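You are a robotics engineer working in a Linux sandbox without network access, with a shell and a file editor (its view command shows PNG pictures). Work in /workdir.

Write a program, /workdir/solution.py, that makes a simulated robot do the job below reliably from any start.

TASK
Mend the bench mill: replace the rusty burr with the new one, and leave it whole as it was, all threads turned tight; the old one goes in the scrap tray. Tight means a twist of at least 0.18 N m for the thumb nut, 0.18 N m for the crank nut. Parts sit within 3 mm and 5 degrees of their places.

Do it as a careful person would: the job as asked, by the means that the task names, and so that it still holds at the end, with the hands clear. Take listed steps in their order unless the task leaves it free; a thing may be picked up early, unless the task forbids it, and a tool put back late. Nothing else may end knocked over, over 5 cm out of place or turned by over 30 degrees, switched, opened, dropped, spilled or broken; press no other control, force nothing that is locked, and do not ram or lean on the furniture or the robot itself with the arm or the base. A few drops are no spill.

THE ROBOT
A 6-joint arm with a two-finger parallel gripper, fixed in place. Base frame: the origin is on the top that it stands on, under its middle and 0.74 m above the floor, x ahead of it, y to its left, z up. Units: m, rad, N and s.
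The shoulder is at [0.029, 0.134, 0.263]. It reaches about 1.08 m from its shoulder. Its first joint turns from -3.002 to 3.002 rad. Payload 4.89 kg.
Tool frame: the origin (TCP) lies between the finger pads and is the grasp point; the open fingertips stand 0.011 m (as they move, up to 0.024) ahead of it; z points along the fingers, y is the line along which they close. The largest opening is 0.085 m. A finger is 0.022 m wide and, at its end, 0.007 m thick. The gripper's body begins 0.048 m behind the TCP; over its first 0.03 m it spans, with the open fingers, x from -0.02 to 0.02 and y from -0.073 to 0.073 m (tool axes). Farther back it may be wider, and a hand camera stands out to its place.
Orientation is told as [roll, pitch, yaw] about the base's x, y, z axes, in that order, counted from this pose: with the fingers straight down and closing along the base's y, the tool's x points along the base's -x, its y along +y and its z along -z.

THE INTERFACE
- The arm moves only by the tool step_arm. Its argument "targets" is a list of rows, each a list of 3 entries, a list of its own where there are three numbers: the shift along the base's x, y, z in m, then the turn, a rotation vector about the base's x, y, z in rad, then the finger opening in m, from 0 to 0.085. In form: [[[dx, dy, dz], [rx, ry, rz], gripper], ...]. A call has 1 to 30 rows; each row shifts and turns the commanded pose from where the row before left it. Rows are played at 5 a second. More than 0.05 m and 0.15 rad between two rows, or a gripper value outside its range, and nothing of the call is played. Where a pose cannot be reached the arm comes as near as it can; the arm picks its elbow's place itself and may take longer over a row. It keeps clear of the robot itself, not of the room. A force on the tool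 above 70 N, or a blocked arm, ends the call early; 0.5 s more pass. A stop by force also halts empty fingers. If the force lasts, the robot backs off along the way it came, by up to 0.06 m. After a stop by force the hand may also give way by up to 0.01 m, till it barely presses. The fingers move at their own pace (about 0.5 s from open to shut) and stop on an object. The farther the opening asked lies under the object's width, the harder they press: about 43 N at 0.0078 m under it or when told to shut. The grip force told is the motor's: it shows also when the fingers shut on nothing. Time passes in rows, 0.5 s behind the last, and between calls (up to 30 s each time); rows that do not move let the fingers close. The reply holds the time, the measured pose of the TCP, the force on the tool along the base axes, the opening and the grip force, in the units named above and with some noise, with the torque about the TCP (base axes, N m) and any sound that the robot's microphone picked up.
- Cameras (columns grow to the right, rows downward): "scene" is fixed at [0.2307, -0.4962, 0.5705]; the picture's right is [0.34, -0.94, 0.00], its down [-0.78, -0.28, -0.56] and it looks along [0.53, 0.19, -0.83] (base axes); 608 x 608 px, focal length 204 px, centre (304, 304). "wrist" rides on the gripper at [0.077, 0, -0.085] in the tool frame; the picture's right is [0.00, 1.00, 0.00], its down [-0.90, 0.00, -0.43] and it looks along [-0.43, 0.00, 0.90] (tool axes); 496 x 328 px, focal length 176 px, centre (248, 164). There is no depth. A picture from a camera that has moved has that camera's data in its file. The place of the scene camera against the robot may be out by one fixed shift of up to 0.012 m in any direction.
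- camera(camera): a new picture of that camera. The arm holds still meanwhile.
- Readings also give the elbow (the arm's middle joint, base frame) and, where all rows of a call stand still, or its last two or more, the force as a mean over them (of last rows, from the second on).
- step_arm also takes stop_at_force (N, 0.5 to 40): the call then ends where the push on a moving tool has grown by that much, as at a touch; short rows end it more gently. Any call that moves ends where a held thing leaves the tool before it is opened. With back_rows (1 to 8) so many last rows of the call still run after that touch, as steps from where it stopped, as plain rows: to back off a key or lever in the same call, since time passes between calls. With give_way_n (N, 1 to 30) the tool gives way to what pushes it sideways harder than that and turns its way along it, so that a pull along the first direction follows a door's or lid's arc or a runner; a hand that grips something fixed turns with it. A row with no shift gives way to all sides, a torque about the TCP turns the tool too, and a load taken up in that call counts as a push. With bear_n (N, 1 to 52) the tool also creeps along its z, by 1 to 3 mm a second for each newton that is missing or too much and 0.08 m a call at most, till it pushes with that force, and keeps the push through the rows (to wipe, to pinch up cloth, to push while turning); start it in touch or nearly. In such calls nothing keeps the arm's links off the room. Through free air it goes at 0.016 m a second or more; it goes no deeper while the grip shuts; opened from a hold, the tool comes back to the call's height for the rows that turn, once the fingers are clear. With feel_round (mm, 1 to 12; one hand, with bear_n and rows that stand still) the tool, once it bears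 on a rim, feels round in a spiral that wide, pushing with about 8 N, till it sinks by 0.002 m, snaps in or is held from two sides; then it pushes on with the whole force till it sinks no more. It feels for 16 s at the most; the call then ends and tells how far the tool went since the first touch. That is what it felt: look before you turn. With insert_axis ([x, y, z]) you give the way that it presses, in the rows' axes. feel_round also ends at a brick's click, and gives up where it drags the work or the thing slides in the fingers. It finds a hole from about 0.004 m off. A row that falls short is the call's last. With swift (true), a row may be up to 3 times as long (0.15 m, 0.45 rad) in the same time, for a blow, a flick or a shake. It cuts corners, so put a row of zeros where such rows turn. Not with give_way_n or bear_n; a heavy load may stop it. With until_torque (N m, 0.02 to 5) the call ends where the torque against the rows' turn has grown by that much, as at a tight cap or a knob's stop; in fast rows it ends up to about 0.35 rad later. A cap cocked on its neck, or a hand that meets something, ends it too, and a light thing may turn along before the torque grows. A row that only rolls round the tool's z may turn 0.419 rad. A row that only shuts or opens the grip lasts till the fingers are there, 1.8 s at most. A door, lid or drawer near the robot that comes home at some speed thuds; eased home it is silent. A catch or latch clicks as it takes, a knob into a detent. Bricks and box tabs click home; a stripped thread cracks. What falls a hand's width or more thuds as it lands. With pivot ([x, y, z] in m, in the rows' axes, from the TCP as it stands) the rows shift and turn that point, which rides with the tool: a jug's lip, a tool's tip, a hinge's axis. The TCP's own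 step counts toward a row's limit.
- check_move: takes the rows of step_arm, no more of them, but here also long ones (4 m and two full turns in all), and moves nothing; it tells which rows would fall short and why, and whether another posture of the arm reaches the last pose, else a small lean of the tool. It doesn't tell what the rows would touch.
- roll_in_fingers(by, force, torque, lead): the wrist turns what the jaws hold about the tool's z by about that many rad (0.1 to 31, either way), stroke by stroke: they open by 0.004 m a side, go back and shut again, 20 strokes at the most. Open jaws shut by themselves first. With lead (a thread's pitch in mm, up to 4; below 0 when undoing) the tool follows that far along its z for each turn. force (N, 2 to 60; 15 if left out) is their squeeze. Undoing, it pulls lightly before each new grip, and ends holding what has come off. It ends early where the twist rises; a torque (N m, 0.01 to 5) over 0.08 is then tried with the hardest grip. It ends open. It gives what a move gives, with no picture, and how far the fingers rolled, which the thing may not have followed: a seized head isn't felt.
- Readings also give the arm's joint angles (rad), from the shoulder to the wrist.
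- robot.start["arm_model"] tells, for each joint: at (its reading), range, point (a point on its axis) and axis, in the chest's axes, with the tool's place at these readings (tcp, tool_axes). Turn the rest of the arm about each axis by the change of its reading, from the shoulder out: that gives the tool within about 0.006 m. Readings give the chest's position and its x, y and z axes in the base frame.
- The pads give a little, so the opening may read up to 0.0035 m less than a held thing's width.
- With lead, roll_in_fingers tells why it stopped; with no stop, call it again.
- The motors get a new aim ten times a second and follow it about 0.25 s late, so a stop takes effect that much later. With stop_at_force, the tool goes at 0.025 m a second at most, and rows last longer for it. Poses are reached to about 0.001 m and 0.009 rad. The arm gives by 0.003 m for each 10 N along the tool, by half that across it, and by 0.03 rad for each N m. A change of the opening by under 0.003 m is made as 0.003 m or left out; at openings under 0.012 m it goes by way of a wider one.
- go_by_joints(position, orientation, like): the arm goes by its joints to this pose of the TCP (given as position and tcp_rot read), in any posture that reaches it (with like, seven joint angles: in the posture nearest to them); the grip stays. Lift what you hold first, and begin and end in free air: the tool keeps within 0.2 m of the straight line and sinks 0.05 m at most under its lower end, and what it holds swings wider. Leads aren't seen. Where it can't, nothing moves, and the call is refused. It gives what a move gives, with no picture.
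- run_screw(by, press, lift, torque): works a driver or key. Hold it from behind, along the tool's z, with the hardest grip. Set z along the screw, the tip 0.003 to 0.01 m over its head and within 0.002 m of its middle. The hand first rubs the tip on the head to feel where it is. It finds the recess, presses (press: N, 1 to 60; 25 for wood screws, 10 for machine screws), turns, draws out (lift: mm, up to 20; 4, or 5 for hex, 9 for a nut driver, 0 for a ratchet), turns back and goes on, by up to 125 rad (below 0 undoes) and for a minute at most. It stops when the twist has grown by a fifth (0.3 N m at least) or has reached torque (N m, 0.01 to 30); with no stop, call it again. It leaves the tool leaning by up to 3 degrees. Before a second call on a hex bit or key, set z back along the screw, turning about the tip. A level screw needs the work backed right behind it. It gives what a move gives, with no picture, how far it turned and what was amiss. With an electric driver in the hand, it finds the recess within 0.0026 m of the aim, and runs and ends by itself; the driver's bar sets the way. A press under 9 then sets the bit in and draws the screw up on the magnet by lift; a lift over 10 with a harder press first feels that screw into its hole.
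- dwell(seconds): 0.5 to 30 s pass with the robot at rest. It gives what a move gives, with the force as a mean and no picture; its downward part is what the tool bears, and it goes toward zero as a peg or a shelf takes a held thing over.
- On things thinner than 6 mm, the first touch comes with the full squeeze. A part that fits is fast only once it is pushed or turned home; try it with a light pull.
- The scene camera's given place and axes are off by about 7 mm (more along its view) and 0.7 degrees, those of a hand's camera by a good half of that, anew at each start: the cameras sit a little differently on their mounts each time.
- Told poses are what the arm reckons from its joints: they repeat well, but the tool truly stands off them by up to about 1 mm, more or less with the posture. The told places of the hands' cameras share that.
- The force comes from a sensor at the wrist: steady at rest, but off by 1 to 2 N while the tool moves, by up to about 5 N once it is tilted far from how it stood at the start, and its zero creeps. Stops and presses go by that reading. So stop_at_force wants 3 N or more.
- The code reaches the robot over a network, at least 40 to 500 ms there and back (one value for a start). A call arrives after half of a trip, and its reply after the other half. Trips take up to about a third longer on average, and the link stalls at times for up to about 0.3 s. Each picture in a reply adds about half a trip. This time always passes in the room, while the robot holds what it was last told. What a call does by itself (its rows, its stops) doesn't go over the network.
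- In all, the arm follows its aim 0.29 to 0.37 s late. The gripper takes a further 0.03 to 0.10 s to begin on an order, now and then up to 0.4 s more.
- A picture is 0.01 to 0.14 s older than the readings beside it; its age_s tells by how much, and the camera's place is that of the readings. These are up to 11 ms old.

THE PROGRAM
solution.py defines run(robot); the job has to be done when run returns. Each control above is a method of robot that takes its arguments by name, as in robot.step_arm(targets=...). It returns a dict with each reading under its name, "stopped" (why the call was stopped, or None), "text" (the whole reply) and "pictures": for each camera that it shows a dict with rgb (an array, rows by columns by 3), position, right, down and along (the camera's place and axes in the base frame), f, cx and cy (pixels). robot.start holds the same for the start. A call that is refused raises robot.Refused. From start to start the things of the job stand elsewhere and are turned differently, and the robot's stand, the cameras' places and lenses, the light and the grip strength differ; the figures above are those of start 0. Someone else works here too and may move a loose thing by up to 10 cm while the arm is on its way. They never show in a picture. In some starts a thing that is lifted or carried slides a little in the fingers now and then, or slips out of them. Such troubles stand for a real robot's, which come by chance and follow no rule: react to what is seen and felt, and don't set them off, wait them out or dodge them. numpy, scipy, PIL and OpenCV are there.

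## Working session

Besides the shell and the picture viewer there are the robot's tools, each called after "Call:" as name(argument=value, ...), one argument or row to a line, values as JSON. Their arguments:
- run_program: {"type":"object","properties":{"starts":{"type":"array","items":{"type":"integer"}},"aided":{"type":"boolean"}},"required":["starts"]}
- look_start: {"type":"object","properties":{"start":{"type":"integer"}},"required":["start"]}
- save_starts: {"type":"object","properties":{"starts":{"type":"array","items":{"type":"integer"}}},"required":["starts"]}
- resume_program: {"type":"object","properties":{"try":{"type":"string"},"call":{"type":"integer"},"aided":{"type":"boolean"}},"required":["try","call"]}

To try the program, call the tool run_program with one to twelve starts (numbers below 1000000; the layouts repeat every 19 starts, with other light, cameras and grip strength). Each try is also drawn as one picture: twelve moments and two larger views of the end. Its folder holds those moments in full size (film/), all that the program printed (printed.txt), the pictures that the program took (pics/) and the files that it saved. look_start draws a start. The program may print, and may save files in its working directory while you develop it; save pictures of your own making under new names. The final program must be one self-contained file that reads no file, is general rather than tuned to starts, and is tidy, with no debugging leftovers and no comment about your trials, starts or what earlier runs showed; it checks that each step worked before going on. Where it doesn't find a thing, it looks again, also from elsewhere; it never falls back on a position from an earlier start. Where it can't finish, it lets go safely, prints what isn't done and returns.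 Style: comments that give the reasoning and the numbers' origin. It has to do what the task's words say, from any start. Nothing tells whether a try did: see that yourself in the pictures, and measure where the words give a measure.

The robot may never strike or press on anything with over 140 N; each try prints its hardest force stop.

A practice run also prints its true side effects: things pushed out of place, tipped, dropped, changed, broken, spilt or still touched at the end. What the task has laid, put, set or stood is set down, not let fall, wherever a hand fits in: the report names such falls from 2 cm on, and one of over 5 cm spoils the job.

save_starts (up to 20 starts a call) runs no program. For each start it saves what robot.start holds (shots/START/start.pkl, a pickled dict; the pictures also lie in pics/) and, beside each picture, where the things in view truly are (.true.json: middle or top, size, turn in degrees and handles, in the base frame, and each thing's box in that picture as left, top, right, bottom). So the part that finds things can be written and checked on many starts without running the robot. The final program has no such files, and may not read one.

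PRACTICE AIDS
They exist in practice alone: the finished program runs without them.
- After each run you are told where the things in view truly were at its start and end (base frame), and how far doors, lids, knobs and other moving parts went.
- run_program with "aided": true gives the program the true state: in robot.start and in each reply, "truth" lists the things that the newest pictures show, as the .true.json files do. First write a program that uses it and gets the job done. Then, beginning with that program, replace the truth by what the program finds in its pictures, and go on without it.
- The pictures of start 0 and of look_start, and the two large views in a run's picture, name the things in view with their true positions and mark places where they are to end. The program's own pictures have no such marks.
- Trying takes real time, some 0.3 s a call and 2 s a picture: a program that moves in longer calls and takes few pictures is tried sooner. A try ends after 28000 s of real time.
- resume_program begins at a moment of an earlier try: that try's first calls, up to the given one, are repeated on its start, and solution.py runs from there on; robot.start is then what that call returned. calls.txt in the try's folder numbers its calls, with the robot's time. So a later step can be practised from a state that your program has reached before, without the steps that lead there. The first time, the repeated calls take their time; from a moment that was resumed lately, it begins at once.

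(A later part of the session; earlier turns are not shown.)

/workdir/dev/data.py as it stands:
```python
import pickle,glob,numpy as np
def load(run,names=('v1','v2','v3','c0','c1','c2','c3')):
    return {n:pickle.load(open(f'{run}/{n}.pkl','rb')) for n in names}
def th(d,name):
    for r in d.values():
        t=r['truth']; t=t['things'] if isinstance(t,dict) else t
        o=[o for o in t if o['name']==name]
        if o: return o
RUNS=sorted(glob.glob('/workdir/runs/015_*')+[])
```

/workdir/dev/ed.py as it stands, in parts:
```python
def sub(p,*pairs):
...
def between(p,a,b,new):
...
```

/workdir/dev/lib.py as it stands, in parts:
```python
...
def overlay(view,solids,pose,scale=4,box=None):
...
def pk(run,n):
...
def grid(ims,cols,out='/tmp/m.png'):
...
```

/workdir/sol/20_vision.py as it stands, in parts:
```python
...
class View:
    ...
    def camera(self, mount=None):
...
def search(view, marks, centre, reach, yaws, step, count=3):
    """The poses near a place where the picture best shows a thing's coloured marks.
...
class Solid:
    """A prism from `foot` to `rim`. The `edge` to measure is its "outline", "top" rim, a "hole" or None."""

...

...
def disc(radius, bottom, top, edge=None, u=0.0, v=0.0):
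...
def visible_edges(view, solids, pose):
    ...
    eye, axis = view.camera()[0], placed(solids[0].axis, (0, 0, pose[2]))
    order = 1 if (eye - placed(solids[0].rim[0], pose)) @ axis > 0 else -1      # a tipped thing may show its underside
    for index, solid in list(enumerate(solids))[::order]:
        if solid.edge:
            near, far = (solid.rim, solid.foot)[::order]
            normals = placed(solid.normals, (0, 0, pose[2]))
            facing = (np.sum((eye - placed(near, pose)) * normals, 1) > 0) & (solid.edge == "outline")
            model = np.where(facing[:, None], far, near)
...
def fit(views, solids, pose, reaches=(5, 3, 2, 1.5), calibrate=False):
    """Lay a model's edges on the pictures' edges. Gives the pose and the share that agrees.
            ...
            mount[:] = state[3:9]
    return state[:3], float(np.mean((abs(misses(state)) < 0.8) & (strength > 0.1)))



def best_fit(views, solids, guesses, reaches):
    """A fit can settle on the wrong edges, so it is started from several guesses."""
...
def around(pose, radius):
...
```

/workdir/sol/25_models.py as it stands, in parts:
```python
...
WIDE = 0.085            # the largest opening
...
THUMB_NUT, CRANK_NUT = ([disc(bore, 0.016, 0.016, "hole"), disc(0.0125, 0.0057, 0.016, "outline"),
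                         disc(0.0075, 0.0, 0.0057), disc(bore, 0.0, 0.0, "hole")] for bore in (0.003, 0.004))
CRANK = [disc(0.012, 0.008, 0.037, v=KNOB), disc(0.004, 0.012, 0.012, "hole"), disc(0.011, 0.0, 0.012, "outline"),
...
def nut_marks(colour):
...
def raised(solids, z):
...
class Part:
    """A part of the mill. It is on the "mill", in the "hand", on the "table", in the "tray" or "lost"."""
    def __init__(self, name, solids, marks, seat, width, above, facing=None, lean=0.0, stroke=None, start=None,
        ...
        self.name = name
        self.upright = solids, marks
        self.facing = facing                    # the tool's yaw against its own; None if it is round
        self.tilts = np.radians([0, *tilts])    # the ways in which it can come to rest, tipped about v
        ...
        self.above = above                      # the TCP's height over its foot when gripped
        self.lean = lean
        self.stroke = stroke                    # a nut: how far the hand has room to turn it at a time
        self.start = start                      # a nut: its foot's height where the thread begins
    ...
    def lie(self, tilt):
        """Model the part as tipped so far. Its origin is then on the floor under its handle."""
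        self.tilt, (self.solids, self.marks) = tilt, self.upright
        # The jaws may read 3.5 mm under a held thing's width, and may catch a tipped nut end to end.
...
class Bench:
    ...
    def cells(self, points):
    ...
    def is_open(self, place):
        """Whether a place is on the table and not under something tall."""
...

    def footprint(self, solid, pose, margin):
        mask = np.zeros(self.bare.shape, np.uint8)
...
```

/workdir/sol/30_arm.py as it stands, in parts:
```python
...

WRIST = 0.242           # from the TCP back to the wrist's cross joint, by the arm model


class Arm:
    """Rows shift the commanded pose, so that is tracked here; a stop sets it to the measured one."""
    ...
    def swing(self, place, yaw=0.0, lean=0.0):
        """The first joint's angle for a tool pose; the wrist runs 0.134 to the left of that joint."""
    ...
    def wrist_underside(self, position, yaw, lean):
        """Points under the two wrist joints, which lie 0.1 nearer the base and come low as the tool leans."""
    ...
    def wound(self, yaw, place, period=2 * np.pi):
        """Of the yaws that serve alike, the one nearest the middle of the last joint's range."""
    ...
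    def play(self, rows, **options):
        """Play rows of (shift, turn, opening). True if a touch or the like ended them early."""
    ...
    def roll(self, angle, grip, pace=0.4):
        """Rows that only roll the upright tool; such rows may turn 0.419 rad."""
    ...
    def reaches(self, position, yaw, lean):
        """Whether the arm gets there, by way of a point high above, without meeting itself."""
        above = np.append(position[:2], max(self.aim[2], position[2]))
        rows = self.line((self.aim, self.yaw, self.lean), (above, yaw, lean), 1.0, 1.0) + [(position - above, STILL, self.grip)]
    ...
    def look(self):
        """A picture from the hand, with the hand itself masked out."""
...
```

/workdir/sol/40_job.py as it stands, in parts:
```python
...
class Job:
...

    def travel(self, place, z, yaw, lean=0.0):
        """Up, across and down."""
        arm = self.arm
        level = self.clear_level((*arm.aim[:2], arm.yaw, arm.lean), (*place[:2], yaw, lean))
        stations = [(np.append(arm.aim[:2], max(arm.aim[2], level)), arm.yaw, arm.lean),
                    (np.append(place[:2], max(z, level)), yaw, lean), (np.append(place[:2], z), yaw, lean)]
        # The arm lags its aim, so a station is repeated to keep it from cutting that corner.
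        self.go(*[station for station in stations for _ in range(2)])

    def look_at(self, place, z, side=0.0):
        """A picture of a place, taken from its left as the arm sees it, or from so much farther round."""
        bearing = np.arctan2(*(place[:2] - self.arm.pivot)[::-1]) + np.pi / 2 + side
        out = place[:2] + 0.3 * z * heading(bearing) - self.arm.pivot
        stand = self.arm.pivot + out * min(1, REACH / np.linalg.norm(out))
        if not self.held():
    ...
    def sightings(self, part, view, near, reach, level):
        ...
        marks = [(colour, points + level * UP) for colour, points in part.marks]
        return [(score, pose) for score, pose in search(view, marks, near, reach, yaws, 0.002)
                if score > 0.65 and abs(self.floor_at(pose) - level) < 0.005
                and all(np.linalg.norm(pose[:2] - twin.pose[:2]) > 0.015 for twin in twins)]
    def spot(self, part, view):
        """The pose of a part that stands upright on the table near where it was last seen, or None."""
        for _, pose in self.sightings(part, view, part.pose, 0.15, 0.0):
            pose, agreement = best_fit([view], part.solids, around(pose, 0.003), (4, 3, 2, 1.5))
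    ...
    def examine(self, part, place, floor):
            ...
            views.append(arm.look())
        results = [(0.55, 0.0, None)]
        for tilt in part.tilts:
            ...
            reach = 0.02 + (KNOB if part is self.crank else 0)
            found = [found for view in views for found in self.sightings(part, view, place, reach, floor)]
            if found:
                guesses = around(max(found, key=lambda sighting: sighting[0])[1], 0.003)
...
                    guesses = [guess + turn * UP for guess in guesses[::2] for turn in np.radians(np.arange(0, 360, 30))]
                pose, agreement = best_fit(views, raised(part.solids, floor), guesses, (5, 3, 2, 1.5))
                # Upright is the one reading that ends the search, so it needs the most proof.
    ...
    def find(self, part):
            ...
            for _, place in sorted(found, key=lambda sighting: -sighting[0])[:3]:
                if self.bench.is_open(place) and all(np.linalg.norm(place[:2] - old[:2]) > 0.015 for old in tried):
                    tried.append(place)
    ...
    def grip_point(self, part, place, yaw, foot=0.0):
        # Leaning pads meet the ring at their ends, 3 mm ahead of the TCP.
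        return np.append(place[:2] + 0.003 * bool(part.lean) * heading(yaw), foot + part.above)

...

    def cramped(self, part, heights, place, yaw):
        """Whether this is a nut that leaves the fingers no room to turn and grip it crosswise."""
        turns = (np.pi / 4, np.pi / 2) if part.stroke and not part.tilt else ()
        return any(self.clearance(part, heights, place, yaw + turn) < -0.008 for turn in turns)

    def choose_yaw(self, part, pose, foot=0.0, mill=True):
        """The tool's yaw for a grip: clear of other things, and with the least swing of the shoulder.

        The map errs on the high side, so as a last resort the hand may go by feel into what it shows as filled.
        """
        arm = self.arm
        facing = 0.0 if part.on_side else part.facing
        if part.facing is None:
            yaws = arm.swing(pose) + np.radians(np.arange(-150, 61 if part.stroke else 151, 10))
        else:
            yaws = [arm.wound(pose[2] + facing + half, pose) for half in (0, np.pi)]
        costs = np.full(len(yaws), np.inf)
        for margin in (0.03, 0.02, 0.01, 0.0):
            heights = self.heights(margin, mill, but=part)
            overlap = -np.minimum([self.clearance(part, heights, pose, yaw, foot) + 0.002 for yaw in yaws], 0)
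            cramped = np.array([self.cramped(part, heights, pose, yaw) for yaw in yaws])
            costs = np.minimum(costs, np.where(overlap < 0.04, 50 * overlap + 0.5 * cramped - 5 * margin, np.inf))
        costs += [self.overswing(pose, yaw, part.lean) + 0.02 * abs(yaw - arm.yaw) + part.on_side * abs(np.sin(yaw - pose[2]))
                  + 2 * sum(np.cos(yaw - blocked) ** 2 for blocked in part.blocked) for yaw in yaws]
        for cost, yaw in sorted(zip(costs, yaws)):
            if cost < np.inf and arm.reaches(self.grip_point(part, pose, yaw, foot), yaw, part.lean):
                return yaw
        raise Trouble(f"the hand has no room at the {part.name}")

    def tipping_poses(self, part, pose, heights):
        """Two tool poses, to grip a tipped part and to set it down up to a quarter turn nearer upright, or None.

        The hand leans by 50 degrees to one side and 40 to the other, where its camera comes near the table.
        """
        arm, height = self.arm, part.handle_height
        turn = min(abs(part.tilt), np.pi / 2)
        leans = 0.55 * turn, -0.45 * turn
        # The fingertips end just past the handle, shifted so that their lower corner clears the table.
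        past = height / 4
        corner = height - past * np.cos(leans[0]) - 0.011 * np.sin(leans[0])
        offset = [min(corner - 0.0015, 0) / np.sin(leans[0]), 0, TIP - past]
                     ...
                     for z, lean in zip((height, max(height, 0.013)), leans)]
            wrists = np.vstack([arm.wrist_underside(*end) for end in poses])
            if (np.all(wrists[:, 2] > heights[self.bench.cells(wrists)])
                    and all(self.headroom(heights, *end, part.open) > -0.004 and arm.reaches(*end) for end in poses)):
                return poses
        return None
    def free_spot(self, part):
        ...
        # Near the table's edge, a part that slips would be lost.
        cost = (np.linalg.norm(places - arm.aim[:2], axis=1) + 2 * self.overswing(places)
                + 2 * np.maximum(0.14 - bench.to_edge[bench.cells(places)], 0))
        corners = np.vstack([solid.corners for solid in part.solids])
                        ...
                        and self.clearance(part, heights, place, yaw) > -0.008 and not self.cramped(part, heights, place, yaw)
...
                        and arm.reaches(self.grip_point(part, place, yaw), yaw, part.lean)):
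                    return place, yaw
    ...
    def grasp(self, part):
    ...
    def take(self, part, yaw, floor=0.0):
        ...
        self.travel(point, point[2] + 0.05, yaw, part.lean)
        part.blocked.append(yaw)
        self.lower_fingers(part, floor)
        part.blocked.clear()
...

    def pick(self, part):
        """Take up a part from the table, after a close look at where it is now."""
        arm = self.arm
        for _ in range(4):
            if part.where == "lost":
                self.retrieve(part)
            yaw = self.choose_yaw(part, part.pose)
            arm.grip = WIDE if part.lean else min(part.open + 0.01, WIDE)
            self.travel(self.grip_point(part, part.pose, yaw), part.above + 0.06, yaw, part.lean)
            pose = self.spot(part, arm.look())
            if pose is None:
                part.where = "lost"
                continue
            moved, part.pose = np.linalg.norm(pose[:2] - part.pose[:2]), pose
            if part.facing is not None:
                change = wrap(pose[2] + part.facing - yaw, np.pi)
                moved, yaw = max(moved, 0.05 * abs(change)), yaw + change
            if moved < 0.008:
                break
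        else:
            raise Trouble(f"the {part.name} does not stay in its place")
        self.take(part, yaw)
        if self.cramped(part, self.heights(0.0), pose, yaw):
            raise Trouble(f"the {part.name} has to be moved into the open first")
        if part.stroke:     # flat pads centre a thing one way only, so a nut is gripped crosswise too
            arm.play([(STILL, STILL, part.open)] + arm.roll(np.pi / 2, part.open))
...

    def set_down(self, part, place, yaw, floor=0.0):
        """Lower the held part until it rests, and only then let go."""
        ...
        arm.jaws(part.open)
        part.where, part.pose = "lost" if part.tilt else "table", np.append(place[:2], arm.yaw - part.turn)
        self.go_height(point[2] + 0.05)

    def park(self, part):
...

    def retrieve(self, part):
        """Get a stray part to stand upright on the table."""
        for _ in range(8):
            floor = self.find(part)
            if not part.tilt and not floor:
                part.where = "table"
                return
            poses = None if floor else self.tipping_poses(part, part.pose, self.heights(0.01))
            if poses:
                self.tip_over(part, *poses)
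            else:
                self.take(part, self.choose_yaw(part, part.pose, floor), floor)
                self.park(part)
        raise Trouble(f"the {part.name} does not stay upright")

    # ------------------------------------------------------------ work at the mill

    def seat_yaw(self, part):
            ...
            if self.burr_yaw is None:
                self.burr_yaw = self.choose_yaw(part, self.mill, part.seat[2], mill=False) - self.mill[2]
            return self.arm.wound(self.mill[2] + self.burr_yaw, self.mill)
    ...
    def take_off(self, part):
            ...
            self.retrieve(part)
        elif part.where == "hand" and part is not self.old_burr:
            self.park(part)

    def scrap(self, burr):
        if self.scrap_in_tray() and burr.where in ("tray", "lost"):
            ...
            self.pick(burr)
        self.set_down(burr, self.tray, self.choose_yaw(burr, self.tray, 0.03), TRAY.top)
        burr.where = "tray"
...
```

View /tmp/m.png

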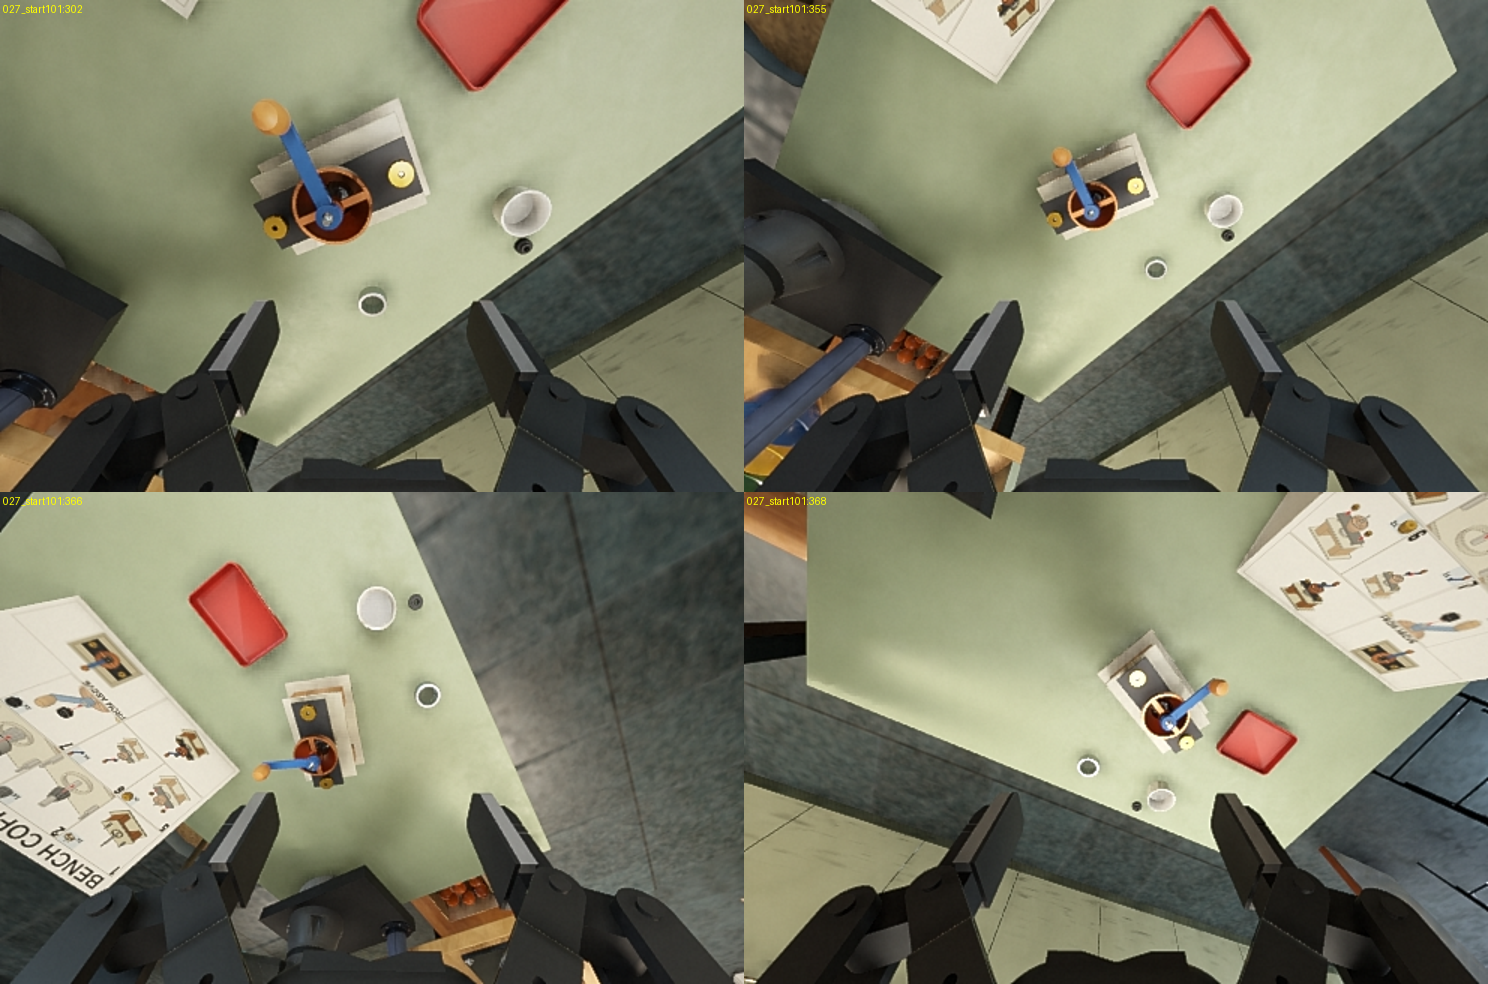

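```bash
cd /workdir && cat > /tmp/g.py <<'E'
exec(open('/workdir/dev/lib.py').read())
C=[('027_start100',613,(0.3595,-0.0925,np.radians(91))),('027_start101',805,(.3305,-.206,np.radians(88))),('027_start101',875,(.4129,-.0607,np.radians(-112))),('027_start101',854,(.4011,-.0555,np.radians(27)))]
ims=[]
for run,n,g in C:
    V=[pk(run,k) for k in (n-4,n-2,n)]
    p=Part('t',THUMB_NUT,nut_marks('brass'),(0,0,0),0.025,0.0265,stroke=1,tilts=(50,90,180),handle=(0,0,0.011)); p.lie(np.pi/2)
    pose,a=best_fit(V,p.solids,around(np.array(g),0.002),(4,2,1.5)); print(pose*[1e3,1e3,57.3],a)
    ims+=[overlay(v,p.solids,pose,7,(260,260)) for v in V]
grid(ims,6)
E
python3 /tmp/g.py
```

```text
[361.42 -92.04  86.37] 0.5869565217391305
[ 332.18 -205.72   76.46] 0.7482014388489209
[ 416.59  -59.28 -108.31] 0.6230769230769231
[401.16 -55.5   28.31] 0.8778625954198473
```

View /tmp/m.png

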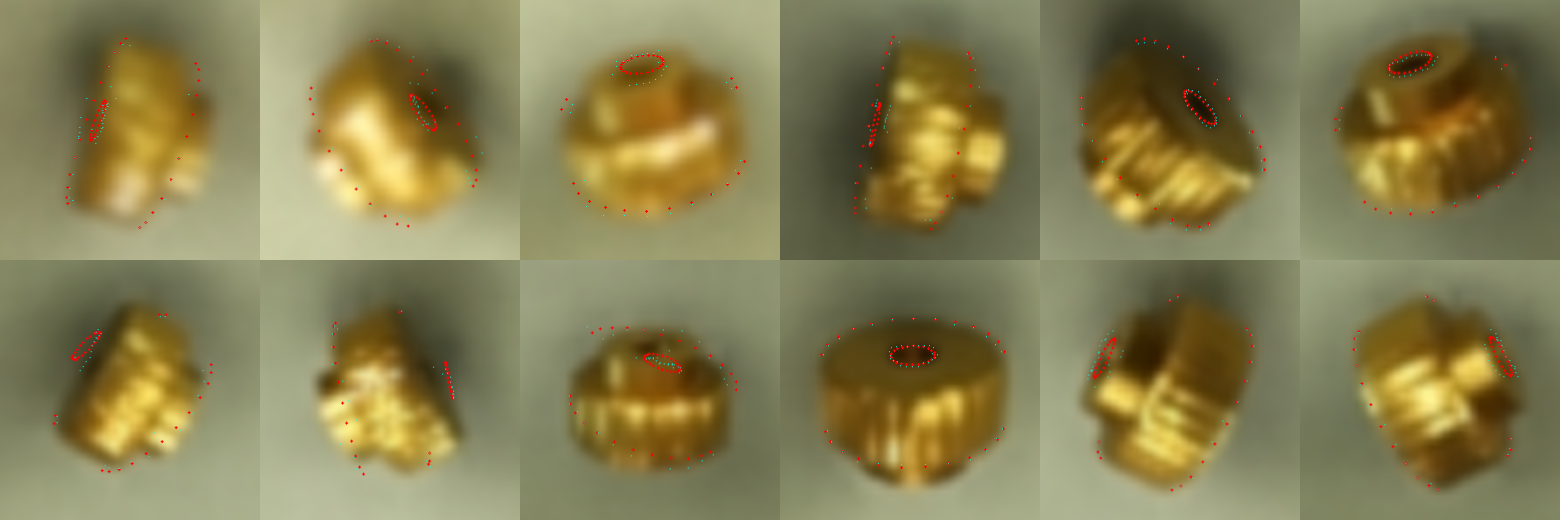

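```bash
cd /workdir && cat > /tmp/f.py <<'E'
exec(open('/workdir/dev/lib.py').read())
D=pickle.load(open('/tmp/D.pkl','rb'))
D+=[('027_start101',n,'thumb nut',0.0,'True','90',np.array(p),None,None) for n,p in [(897,(.419,-.054,.1)),(917,(.417,-.0545,.1)),(940,(.418,-.057,.1))]]
_ve=visible_edges; GR=[0]
def visible_edges(view,solids,pose):
    eye=view.camera()[0]; axis=placed(solids[0].axis,(0,0,pose[2])); d=eye-placed(solids[0].rim[0],pose); c=abs(d@axis)/np.linalg.norm(d)
    for r in _ve(view,solids,pose):
        if solids[r[0]].edge!='hole' or c>GR[0]: yield r
def dense(radius,bottom,top,edge,count): return Solid(circle(radius, top,0,0,count), circle(radius, bottom, 0,0, count), circle(1, 0, count=count), edge)
keep=[(60,309),(61,1451),(61,2141),(70,246),(70,613),(70,790),(70,838),(70,853),(71,268),(71,654),(71,805),(71,854),(71,875),(71,897),(71,917),(71,940),(60,71),(60,328),(70,417),(70,594),(70,265),(71,318),(61,1616),(60,958)]
D=[d for d in D if (int(d[0][2]+d[0][-1]),d[1]) in keep]
for run,n,name,floor,ok,tl,pos,t,_ in D[int(sys.argv[1])::2]:
    V=[pk(run,k) for k in (n-4,n-2,n)]
    col='brass' if name=='thumb nut' else 'dark'; bore=0.003 if col=='brass' else 0.004
    marks=[(c,q+floor*UP) for c,q in nut_marks(col)]
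    f=[search(v,marks,pos,0.02,[0],0.002,1)[0] for v in V]; f=[x for x in f if x[0]>0.65]
    c=np.mean([x[1] for x in f],0); o=[]
    for gr,neck,cnt in [(0.45,False,25),(0.45,True,25),(0.45,True,48),(0.6,True,48)]:
        GR[0]=gr; R=[]
        for tilt in np.radians([0,50,90,180]):
            side=0<tilt<3
            sol=[disc(bore,0.016,0.016,'hole'),dense(0.0125,0.0057,0.016,'outline',cnt),disc(0.0075,0,0.0057,'outline' if neck and side else None),disc(bore,0,0,'hole')]
            p=Part(name,sol,nut_marks(col),(0,0,0),0.025,0.0265,stroke=1,tilts=(50,90,180),handle=(0,0,0.011)); p.lie(tilt); S=raised(p.solids,floor)
            for g in [c+a*UP for a in (np.radians(np.arange(0,360,30)) if side else [0])]:
                for gg in around(g,0.002)[[0,1,3,5]]:
                    q,a=fit(V,S,gg,(4,2,1.5)); R.append((tilt,q,a))
        key=lambda r:r[2]
        b=max(R,key=key); x=max([key(r) for r in R if r[0]!=b[0] or abs(wrap(r[1][2]-b[1][2]))>0.6 and 0<b[0]<3]); o.append('%3d %4d %.2f(%+.2f)'%(np.degrees(b[0]),wrap(b[1][2])*57.3*(0<b[0]<3),key(b),key(b)-x))
    print(run[2:3]+run[-1],'%4d'%n,name[:5],'z%3d'%(pos[2]*1e3),'|',' | '.join(o),'| T',t and (t[2],round(wrap(t[1]+90,360))))
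E
(python3 /tmp/f.py 0 > /tmp/o0 & python3 /tmp/f.py 1 > /tmp/o1; wait); sort /tmp/o0 /tmp/o1
```

```text
60   71 crank z 79 | 180    0 0.88(+0.25) | 180    0 0.88(+0.25) | 180    0 0.88(+0.33) | 180    0 0.88(+0.33) | T (180, -178)
60  309 crank z 79 |  90   32 0.89(+0.06) |  90   31 0.84(+0.23) |  90   31 0.86(+0.19) |  90   31 0.87(+0.20) | T (90, -149)
60  328 crank z 79 |   0    0 1.00(+0.33) |   0    0 1.00(+0.33) |   0    0 1.00(+0.47) |   0    0 1.00(+0.47) | T (0, -125)
60  958 thumb z231 |  50 -120 0.59(+0.03) |  50 -120 0.59(+0.04) |  50   55 0.62(+0.05) |  50   82 0.63(+0.02) | T None
61 1451 crank z 79 |  90   90 0.92(+0.09) |  90   90 0.91(+0.27) |  90   90 0.93(+0.20) |  90   90 0.93(+0.20) | T (90, -90)
61 1616 crank z216 |  50   62 0.48(+0.00) |  90 -129 0.52(+0.05) |  50   65 0.46(+0.00) |  50   65 0.46(+0.00) | T None
61 2141 thumb z129 |  50   41 0.97(+0.15) |  50   41 0.96(+0.22) |  50   39 0.95(+0.23) |  50   41 0.94(+0.23) | T (52, 56)
70  246 crank z167 |  90   76 0.85(+0.11) |  90   75 0.89(+0.30) |  90   76 0.88(+0.19) |  90   76 0.88(+0.19) | T (90, 77)
70  265 crank z166 |   0    0 0.96(+0.13) |   0    0 0.96(+0.13) |   0    0 0.97(+0.16) |   0    0 0.97(+0.16) | T (0, 10)
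70  417 thumb z218 |   0    0 0.90(+0.13) |   0    0 0.90(+0.13) |   0    0 0.90(+0.12) |   0    0 0.90(+0.12) | T (0, 102)
70  594 thumb z 81 | 180    0 0.92(+0.33) | 180    0 0.92(+0.33) | 180    0 0.93(+0.33) | 180    0 0.93(+0.33) | T (180, 102)
70  613 thumb z 79 |  90   90 0.78(+0.04) |  90   91 0.75(+0.12) |  90   91 0.74(+0.08) |  90   91 0.75(+0.08) | T (90, 91)
70  790 thumb z 79 |  90  137 0.81(+0.16) |  90  137 0.76(+0.15) |  90  141 0.79(+0.17) |  90  138 0.78(+0.16) | T (90, 140)
70  838 thumb z203 |  90  -70 0.89(+0.05) |  90  -69 0.88(+0.27) |  90  -69 0.88(+0.21) |  90  -69 0.88(+0.21) | T (90, 109)
70  853 thumb z203 |  90  107 0.81(+0.04) |  90  -75 0.66(+0.05) |  90  -71 0.73(+0.10) |  90  -71 0.73(+0.10) | T (90, 109)
71  268 crank z 79 |  90  163 0.93(+0.28) |  90  164 0.86(+0.19) |  90  164 0.89(+0.23) |  90  164 0.89(+0.23) | T (90, 165)
71  318 crank z166 |  90  158 0.50(+0.10) |  90  -19 0.44(+0.06) |  90  -21 0.45(+0.02) |  90  -21 0.45(+0.02) | T None
71  654 thumb z129 |  90   12 0.88(+0.10) |  90   13 0.78(+0.00) |  90 -167 0.80(+0.00) |  90 -167 0.80(+0.00) | T None
71  805 thumb z 80 |  90   76 0.77(+0.07) |  90   77 0.72(+0.10) |  90   77 0.73(+0.03) |  90   76 0.79(+0.09) | T None
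71  854 thumb z 81 |  90   28 1.00(+0.29) |  90   27 0.91(+0.28) |  90   27 0.93(+0.30) |  90   27 0.93(+0.30) | T None
71  875 thumb z112 |  90   89 0.89(+0.09) |  90   89 0.87(+0.19) |  90   88 0.87(+0.16) |  90   88 0.87(+0.16) | T None
71  897 thumb z100 |  90   89 0.91(+0.03) |  90   89 0.86(+0.18) |  90   89 0.91(+0.16) |  90   89 0.91(+0.16) | T None
71  917 thumb z100 |  90   68 0.94(+0.01) |  90   67 0.87(+0.09) |  90   68 0.87(+0.07) |  90   68 0.87(+0.07) | T None
71  940 thumb z100 |  90  117 0.88(+0.01) |  90  118 0.86(+0.12) |  90  117 0.87(+0.16) |  90  117 0.87(+0.13) | T None
```

```bash
cd /workdir && python3 - <<'E'
exec(open('dev/ed.py').read())
sub('sol/20_vision.py',
('''"""A prism from `foot` to `rim`. The `edge` to measure is its "outline", "top" rim, a "hole" or None."""''',
 '''"""A prism from `foot` to `rim`. The `edge` to measure is its "outline", "top" rim, "flank", a "hole" or None."""'''),
('''    order = 1 if (eye - placed(solids[0].rim[0], pose)) @ axis > 0 else -1      # a tipped thing may show its underside
    for index, solid in list(enumerate(solids))[::order]:
        if solid.edge:
''','''    sight = eye - placed(solids[0].rim[0], pose)
    end_on = sight @ axis / np.linalg.norm(sight)
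    order = 1 if end_on > 0 else -1     # a tipped thing may show its underside
    # A hole shows only from its end; a flank has its own part behind it unless it is seen from the side.
    plain = {"outline": True, "top": True, "hole": abs(end_on) > 0.45, "flank": abs(end_on) < 0.7}
    for index, solid in list(enumerate(solids))[::order]:
        if plain.get(solid.edge):
'''),
('& (solid.edge == "outline")','& (solid.edge in ("outline", "flank"))'),
("(strength > 0.1)))\n\n\n\n","(strength > 0.1)))\n\n\n"),
)
sub('sol/25_models.py',
("disc(0.0075, 0.0, 0.0057),",'disc(0.0075, 0.0, 0.0057, "flank"),'),
("self.upright = solids, marks\n","self.upright = solids, marks, lean      # lean: of the hand that grips it\n"),
("        self.lean = lean\n","        # A leaning hand's TCP stands off, so that the pads' ends meet a low part; a high one they meet sooner.\n        self.aside = 0.011 if above < 0.03 else 0.003\n"),
("self.tilt, (self.solids, self.marks) = tilt, self.upright","self.tilt, (self.solids, self.marks, self.lean) = tilt, self.upright"),
('''    def footprint(self, solid, pose, margin):''','''    def overhung(self, places):
        """How far places lie within 0.14 m of something tall, which may lean out beyond its mapped heights."""
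        return np.maximum(0.14 - ndimage.distance_transform_edt(self.fixed < 0.1)[self.cells(places)] * self.CELL, 0)

    def footprint(self, solid, pose, margin):'''),
)
sub('sol/30_arm.py',
('''by the arm model

''','''by the arm model
CRUISE = 0.31           # the TCP passes over everything on the table at this height

'''),
("max(self.aim[2], position[2]))","max(min(self.aim[2], CRUISE), position[2]))"),
)
J='sol/40_job.py'
between(J,'    def travel(self','    def look_at','''    def travel(self, place, z, yaw, lean=0.0):
        """Up, across and down."""
        arm = self.arm
        level = max(self.clear_level((*arm.aim[:2], arm.yaw, arm.lean), (*place[:2], yaw, lean)),
                    min(max(z, arm.aim[2]), CRUISE))
        stations = [(np.append(arm.aim[:2], max(arm.aim[2], level)), arm.yaw, arm.lean),
                    (np.append(place[:2], max(z, level)), yaw, lean), (np.append(place[:2], z), yaw, lean)]
        wary = z < level - 0.005 and self.bench and self.bench.overhung(place)
        # The arm lags its aim, so a station is repeated to keep it from cutting that corner.
        self.go(*[station for station in stations[:2 if wary else 3] for _ in range(2)])
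        if wary and self.feel_to(z, 5):
            raise Trouble("the hand met something on its way down")

''')
sub(J,
("in search(view, marks, near, reach, yaws, 0.002)\n                if score > 0.65 and","in search(view, marks, near, reach, yaws, 0.002, 10)\n                if score > 0.65 and self.bench.is_open(pose) and"),
("for _, pose in self.sightings(part, view, part.pose, 0.15, 0.0):","for _, pose in self.sightings(part, view, part.pose, 0.15, 0.0)[:3]:"),
("results = [(0.55, 0.0, None)]","results = [(0.62, 0.0, None)]"),
('''            found = [found for view in views for found in self.sightings(part, view, place, reach, floor)]
            if found:
                guesses = around(max(found, key=lambda sighting: sighting[0])[1], 0.003)
                if part.stroke and part.on_side:        # a blob does not tell which way the nut points
                    guesses = [guess + turn * UP for guess in guesses[::2] for turn in np.radians(np.arange(0, 360, 30))]
                pose, agreement''','''            found = [pose for view in views for _, pose in self.sightings(part, view, place, reach, floor)[:1]]
            if found and part.facing is None:
                # A blob's errors cancel over the three sides, but it does not tell which way a nut points.
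                found = [np.mean(found, 0) + turn * UP for turn in np.radians(np.arange(0, 360 if part.on_side else 1, 30))]
            if found:
                guesses = np.vstack([around(pose, 0.002) for pose in found])
                pose, agreement'''),
("if self.bench.is_open(place) and all(np.linalg.norm(place[:2] - old[:2]) > 0.015 for old in tried):","if all(np.linalg.norm(place[:2] - old[:2]) > 0.015 for old in tried):"),
('''        # Leaning pads meet the ring at their ends, 3 mm ahead of the TCP.
        return np.append(place[:2] + 0.003 * bool(part.lean)''','''        return np.append(place[:2] + part.aside * bool(part.lean)'''),
('''        cost = (np.linalg.norm(places - arm.aim[:2], axis=1) + 2 * self.overswing(places)
''','''        cost = (np.linalg.norm(places - arm.aim[:2], axis=1) + 2 * self.overswing(places) + 1.5 * bench.overhung(places)
'''),
)
between(J,'    def cramped(self','    def tipping_poses','''    def cramped(self, part, heights, place, yaw):
        """Whether this is a nut that leaves the fingers no room to turn and grip it crosswise."""
        turns = (np.pi / 4, np.pi / 2) if part.stroke and not (part.tilt or part.lean) else ()
        return any(self.clearance(part, heights, place, yaw + turn) < -0.008 for turn in turns)

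    def choose_grip(self, part, pose, foot=0.0, mill=True, stray=False):
        """The tool's yaw for a grip: clear of other things, and with the least swing of the shoulder.

        A stray part may be taken from any side that it allows, upright or leaning; the part keeps that lean.
        The map errs on the high side, so as a last resort the hand may go by feel into what it shows as filled.
        """
        arm, options = self.arm, []
        if part.facing is None or stray and (part.tilt or part is self.hopper):
            # The last joint turns 175 degrees each way, and a nut's crosswise grip takes 90 of them.
            yaws = arm.swing(pose) + np.radians(np.arange(-150, 61 if part.stroke and not stray else 151, 10))
        else:
            yaws = [arm.wound(pose[2] + part.facing + half, pose) for half in (0, np.pi)]
        maps = {margin: self.heights(margin, mill, but=part) for margin in (0.03, 0.02, 0.01, 0.0)}
        for lean in (0.0, LEAN) if stray else (part.lean,):
            part.lean = lean
            for yaw in yaws:
                cost = (self.overswing(pose, yaw, lean) + 0.02 * abs(yaw - arm.yaw) + 0.2 * lean
                        + 0.3 * part.on_side * abs(np.sin(yaw - pose[2]))       # across its axis the grip is firm
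                        + 2 * sum(np.cos(yaw - blocked) ** 2 for blocked in part.blocked))
                for margin, heights in maps.items():
                    overlap = -min(self.clearance(part, heights, pose, yaw, foot) + 0.002, 0)
                    cramped = not stray and self.cramped(part, heights, pose, yaw)
                    if overlap < 0.04:
                        options.append((cost + 50 * overlap + 0.5 * cramped - 5 * margin, yaw, lean))
        for yaw, lean in dict.fromkeys(option[1:] for option in sorted(options)):
            part.lean = lean
            point = self.grip_point(part, pose, yaw, foot)
            if self.wrist_clear(maps[0.0], point, yaw, lean) and arm.reaches(point, yaw, lean):
                return yaw
        raise Trouble(f"the hand has no room at the {part.name}")

    def wrist_clear(self, heights, position, yaw, lean):
        points = self.arm.wrist_underside(position, yaw, lean)
        return not lean or np.all(points[:, 2] > heights[self.bench.cells(points)])

''')
sub(J,
('''            wrists = np.vstack([arm.wrist_underside(*end) for end in poses])
            if (np.all(wrists[:, 2] > heights[self.bench.cells(wrists)])
                    and all(self.headroom(heights, *end, part.open) > -0.004 and arm.reaches(*end) for end in poses)):
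''','''            if (all(self.wrist_clear(heights, *end) and self.headroom(heights, *end, part.open) > -0.004 for end in poses)
                    and all(arm.reaches(*end) for end in poses)):
'''),
('''                        and (not part.tilt or self.tipping_poses(part, pose, heights))
''','''                        and self.wrist_clear(heights, self.grip_point(part, place, yaw), yaw, part.lean)
                        and (not part.tilt or self.tipping_poses(part, pose, heights))
'''),
('''        part.blocked.append(yaw)
        self.lower_fingers''','''        part.where = "lost"     # unless the grip succeeds
        part.blocked.append(yaw)
        self.lower_fingers'''),
('''        part.where, part.pose = "lost" if part.tilt else "table", np.append(place[:2], arm.yaw - part.turn)
''','''        part.where, part.pose = "lost" if part.tilt else "table", np.append(place[:2], arm.yaw - part.turn)
        part.lie(0.0)
'''),
("self.choose_yaw(part, self.mill,","self.choose_grip(part, self.mill,"),
("self.choose_yaw(burr, self.tray","self.choose_grip(burr, self.tray"),
)
between(J,'    def pick(self','    def set_down','''    def pick(self, part):
        """Take up a part from the table, after a close look at where it is now."""
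        arm = self.arm
        for _ in range(4):
            self.retrieve(part)
            yaw = self.choose_grip(part, part.pose)
            arm.grip = WIDE if part.lean else min(part.open + 0.01, WIDE)
            self.travel(self.grip_point(part, part.pose, yaw), part.above + 0.06, yaw, part.lean)
            expected, pose = part.pose, self.spot(part, arm.look())
            part.pose = expected if pose is None else pose
            turned = 0.0 if part.facing is None else wrap(part.pose[2] + part.facing - yaw, np.pi)
            if pose is None or np.linalg.norm(pose[:2] - expected[:2]) > 0.008 or abs(turned) > 0.15:
                part.where = "lost"
                continue
            self.take(part, yaw + turned)
            if not self.cramped(part, self.heights(0.0), pose, yaw):
                break
            self.park(part)
        else:
            raise Trouble(f"the {part.name} does not stay in its place")
        if part.stroke:     # flat pads centre a thing one way only, so a nut is gripped crosswise too
            arm.play([(STILL, STILL, part.open)] + arm.roll(np.pi / 2, part.open))
            self.grasp(part)

''')
between(J,'    def retrieve(self','    # ------------------------------------------------------------ work at the mill','''    def retrieve(self, part):
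        """Get a lost part to stand upright on the table, with nothing high within 70 mm."""
        for _ in range(8):
            if part.where != "lost":
                return
            floor = self.find(part)
            poses = part.tilt and not floor and self.tipping_poses(part, part.pose, self.heights(0.01))
            if poses:
                self.tip_over(part, *poses)
            elif part.tilt or floor or self.heights(0.07)[self.bench.cells(part.pose)] > 0.05:
                self.take(part, self.choose_grip(part, part.pose, floor, stray=True), floor)
                self.park(part)
            else:
                part.where = "table"
        raise Trouble(f"the {part.name} does not stay upright")

''')
sub(J,('''        if part.where == "lost":
            self.retrieve(part)
        elif part.where == "hand" and part is not self.old_burr:
            self.park(part)
''','''        if part.where == "hand" and part is not self.old_burr:
            self.park(part)
        self.retrieve(part)
'''))
E
grep -n 'choose_yaw' sol/* dev/exp.py dev/inject.py; dev/build.sh
```

```text
1434 solution.py
```

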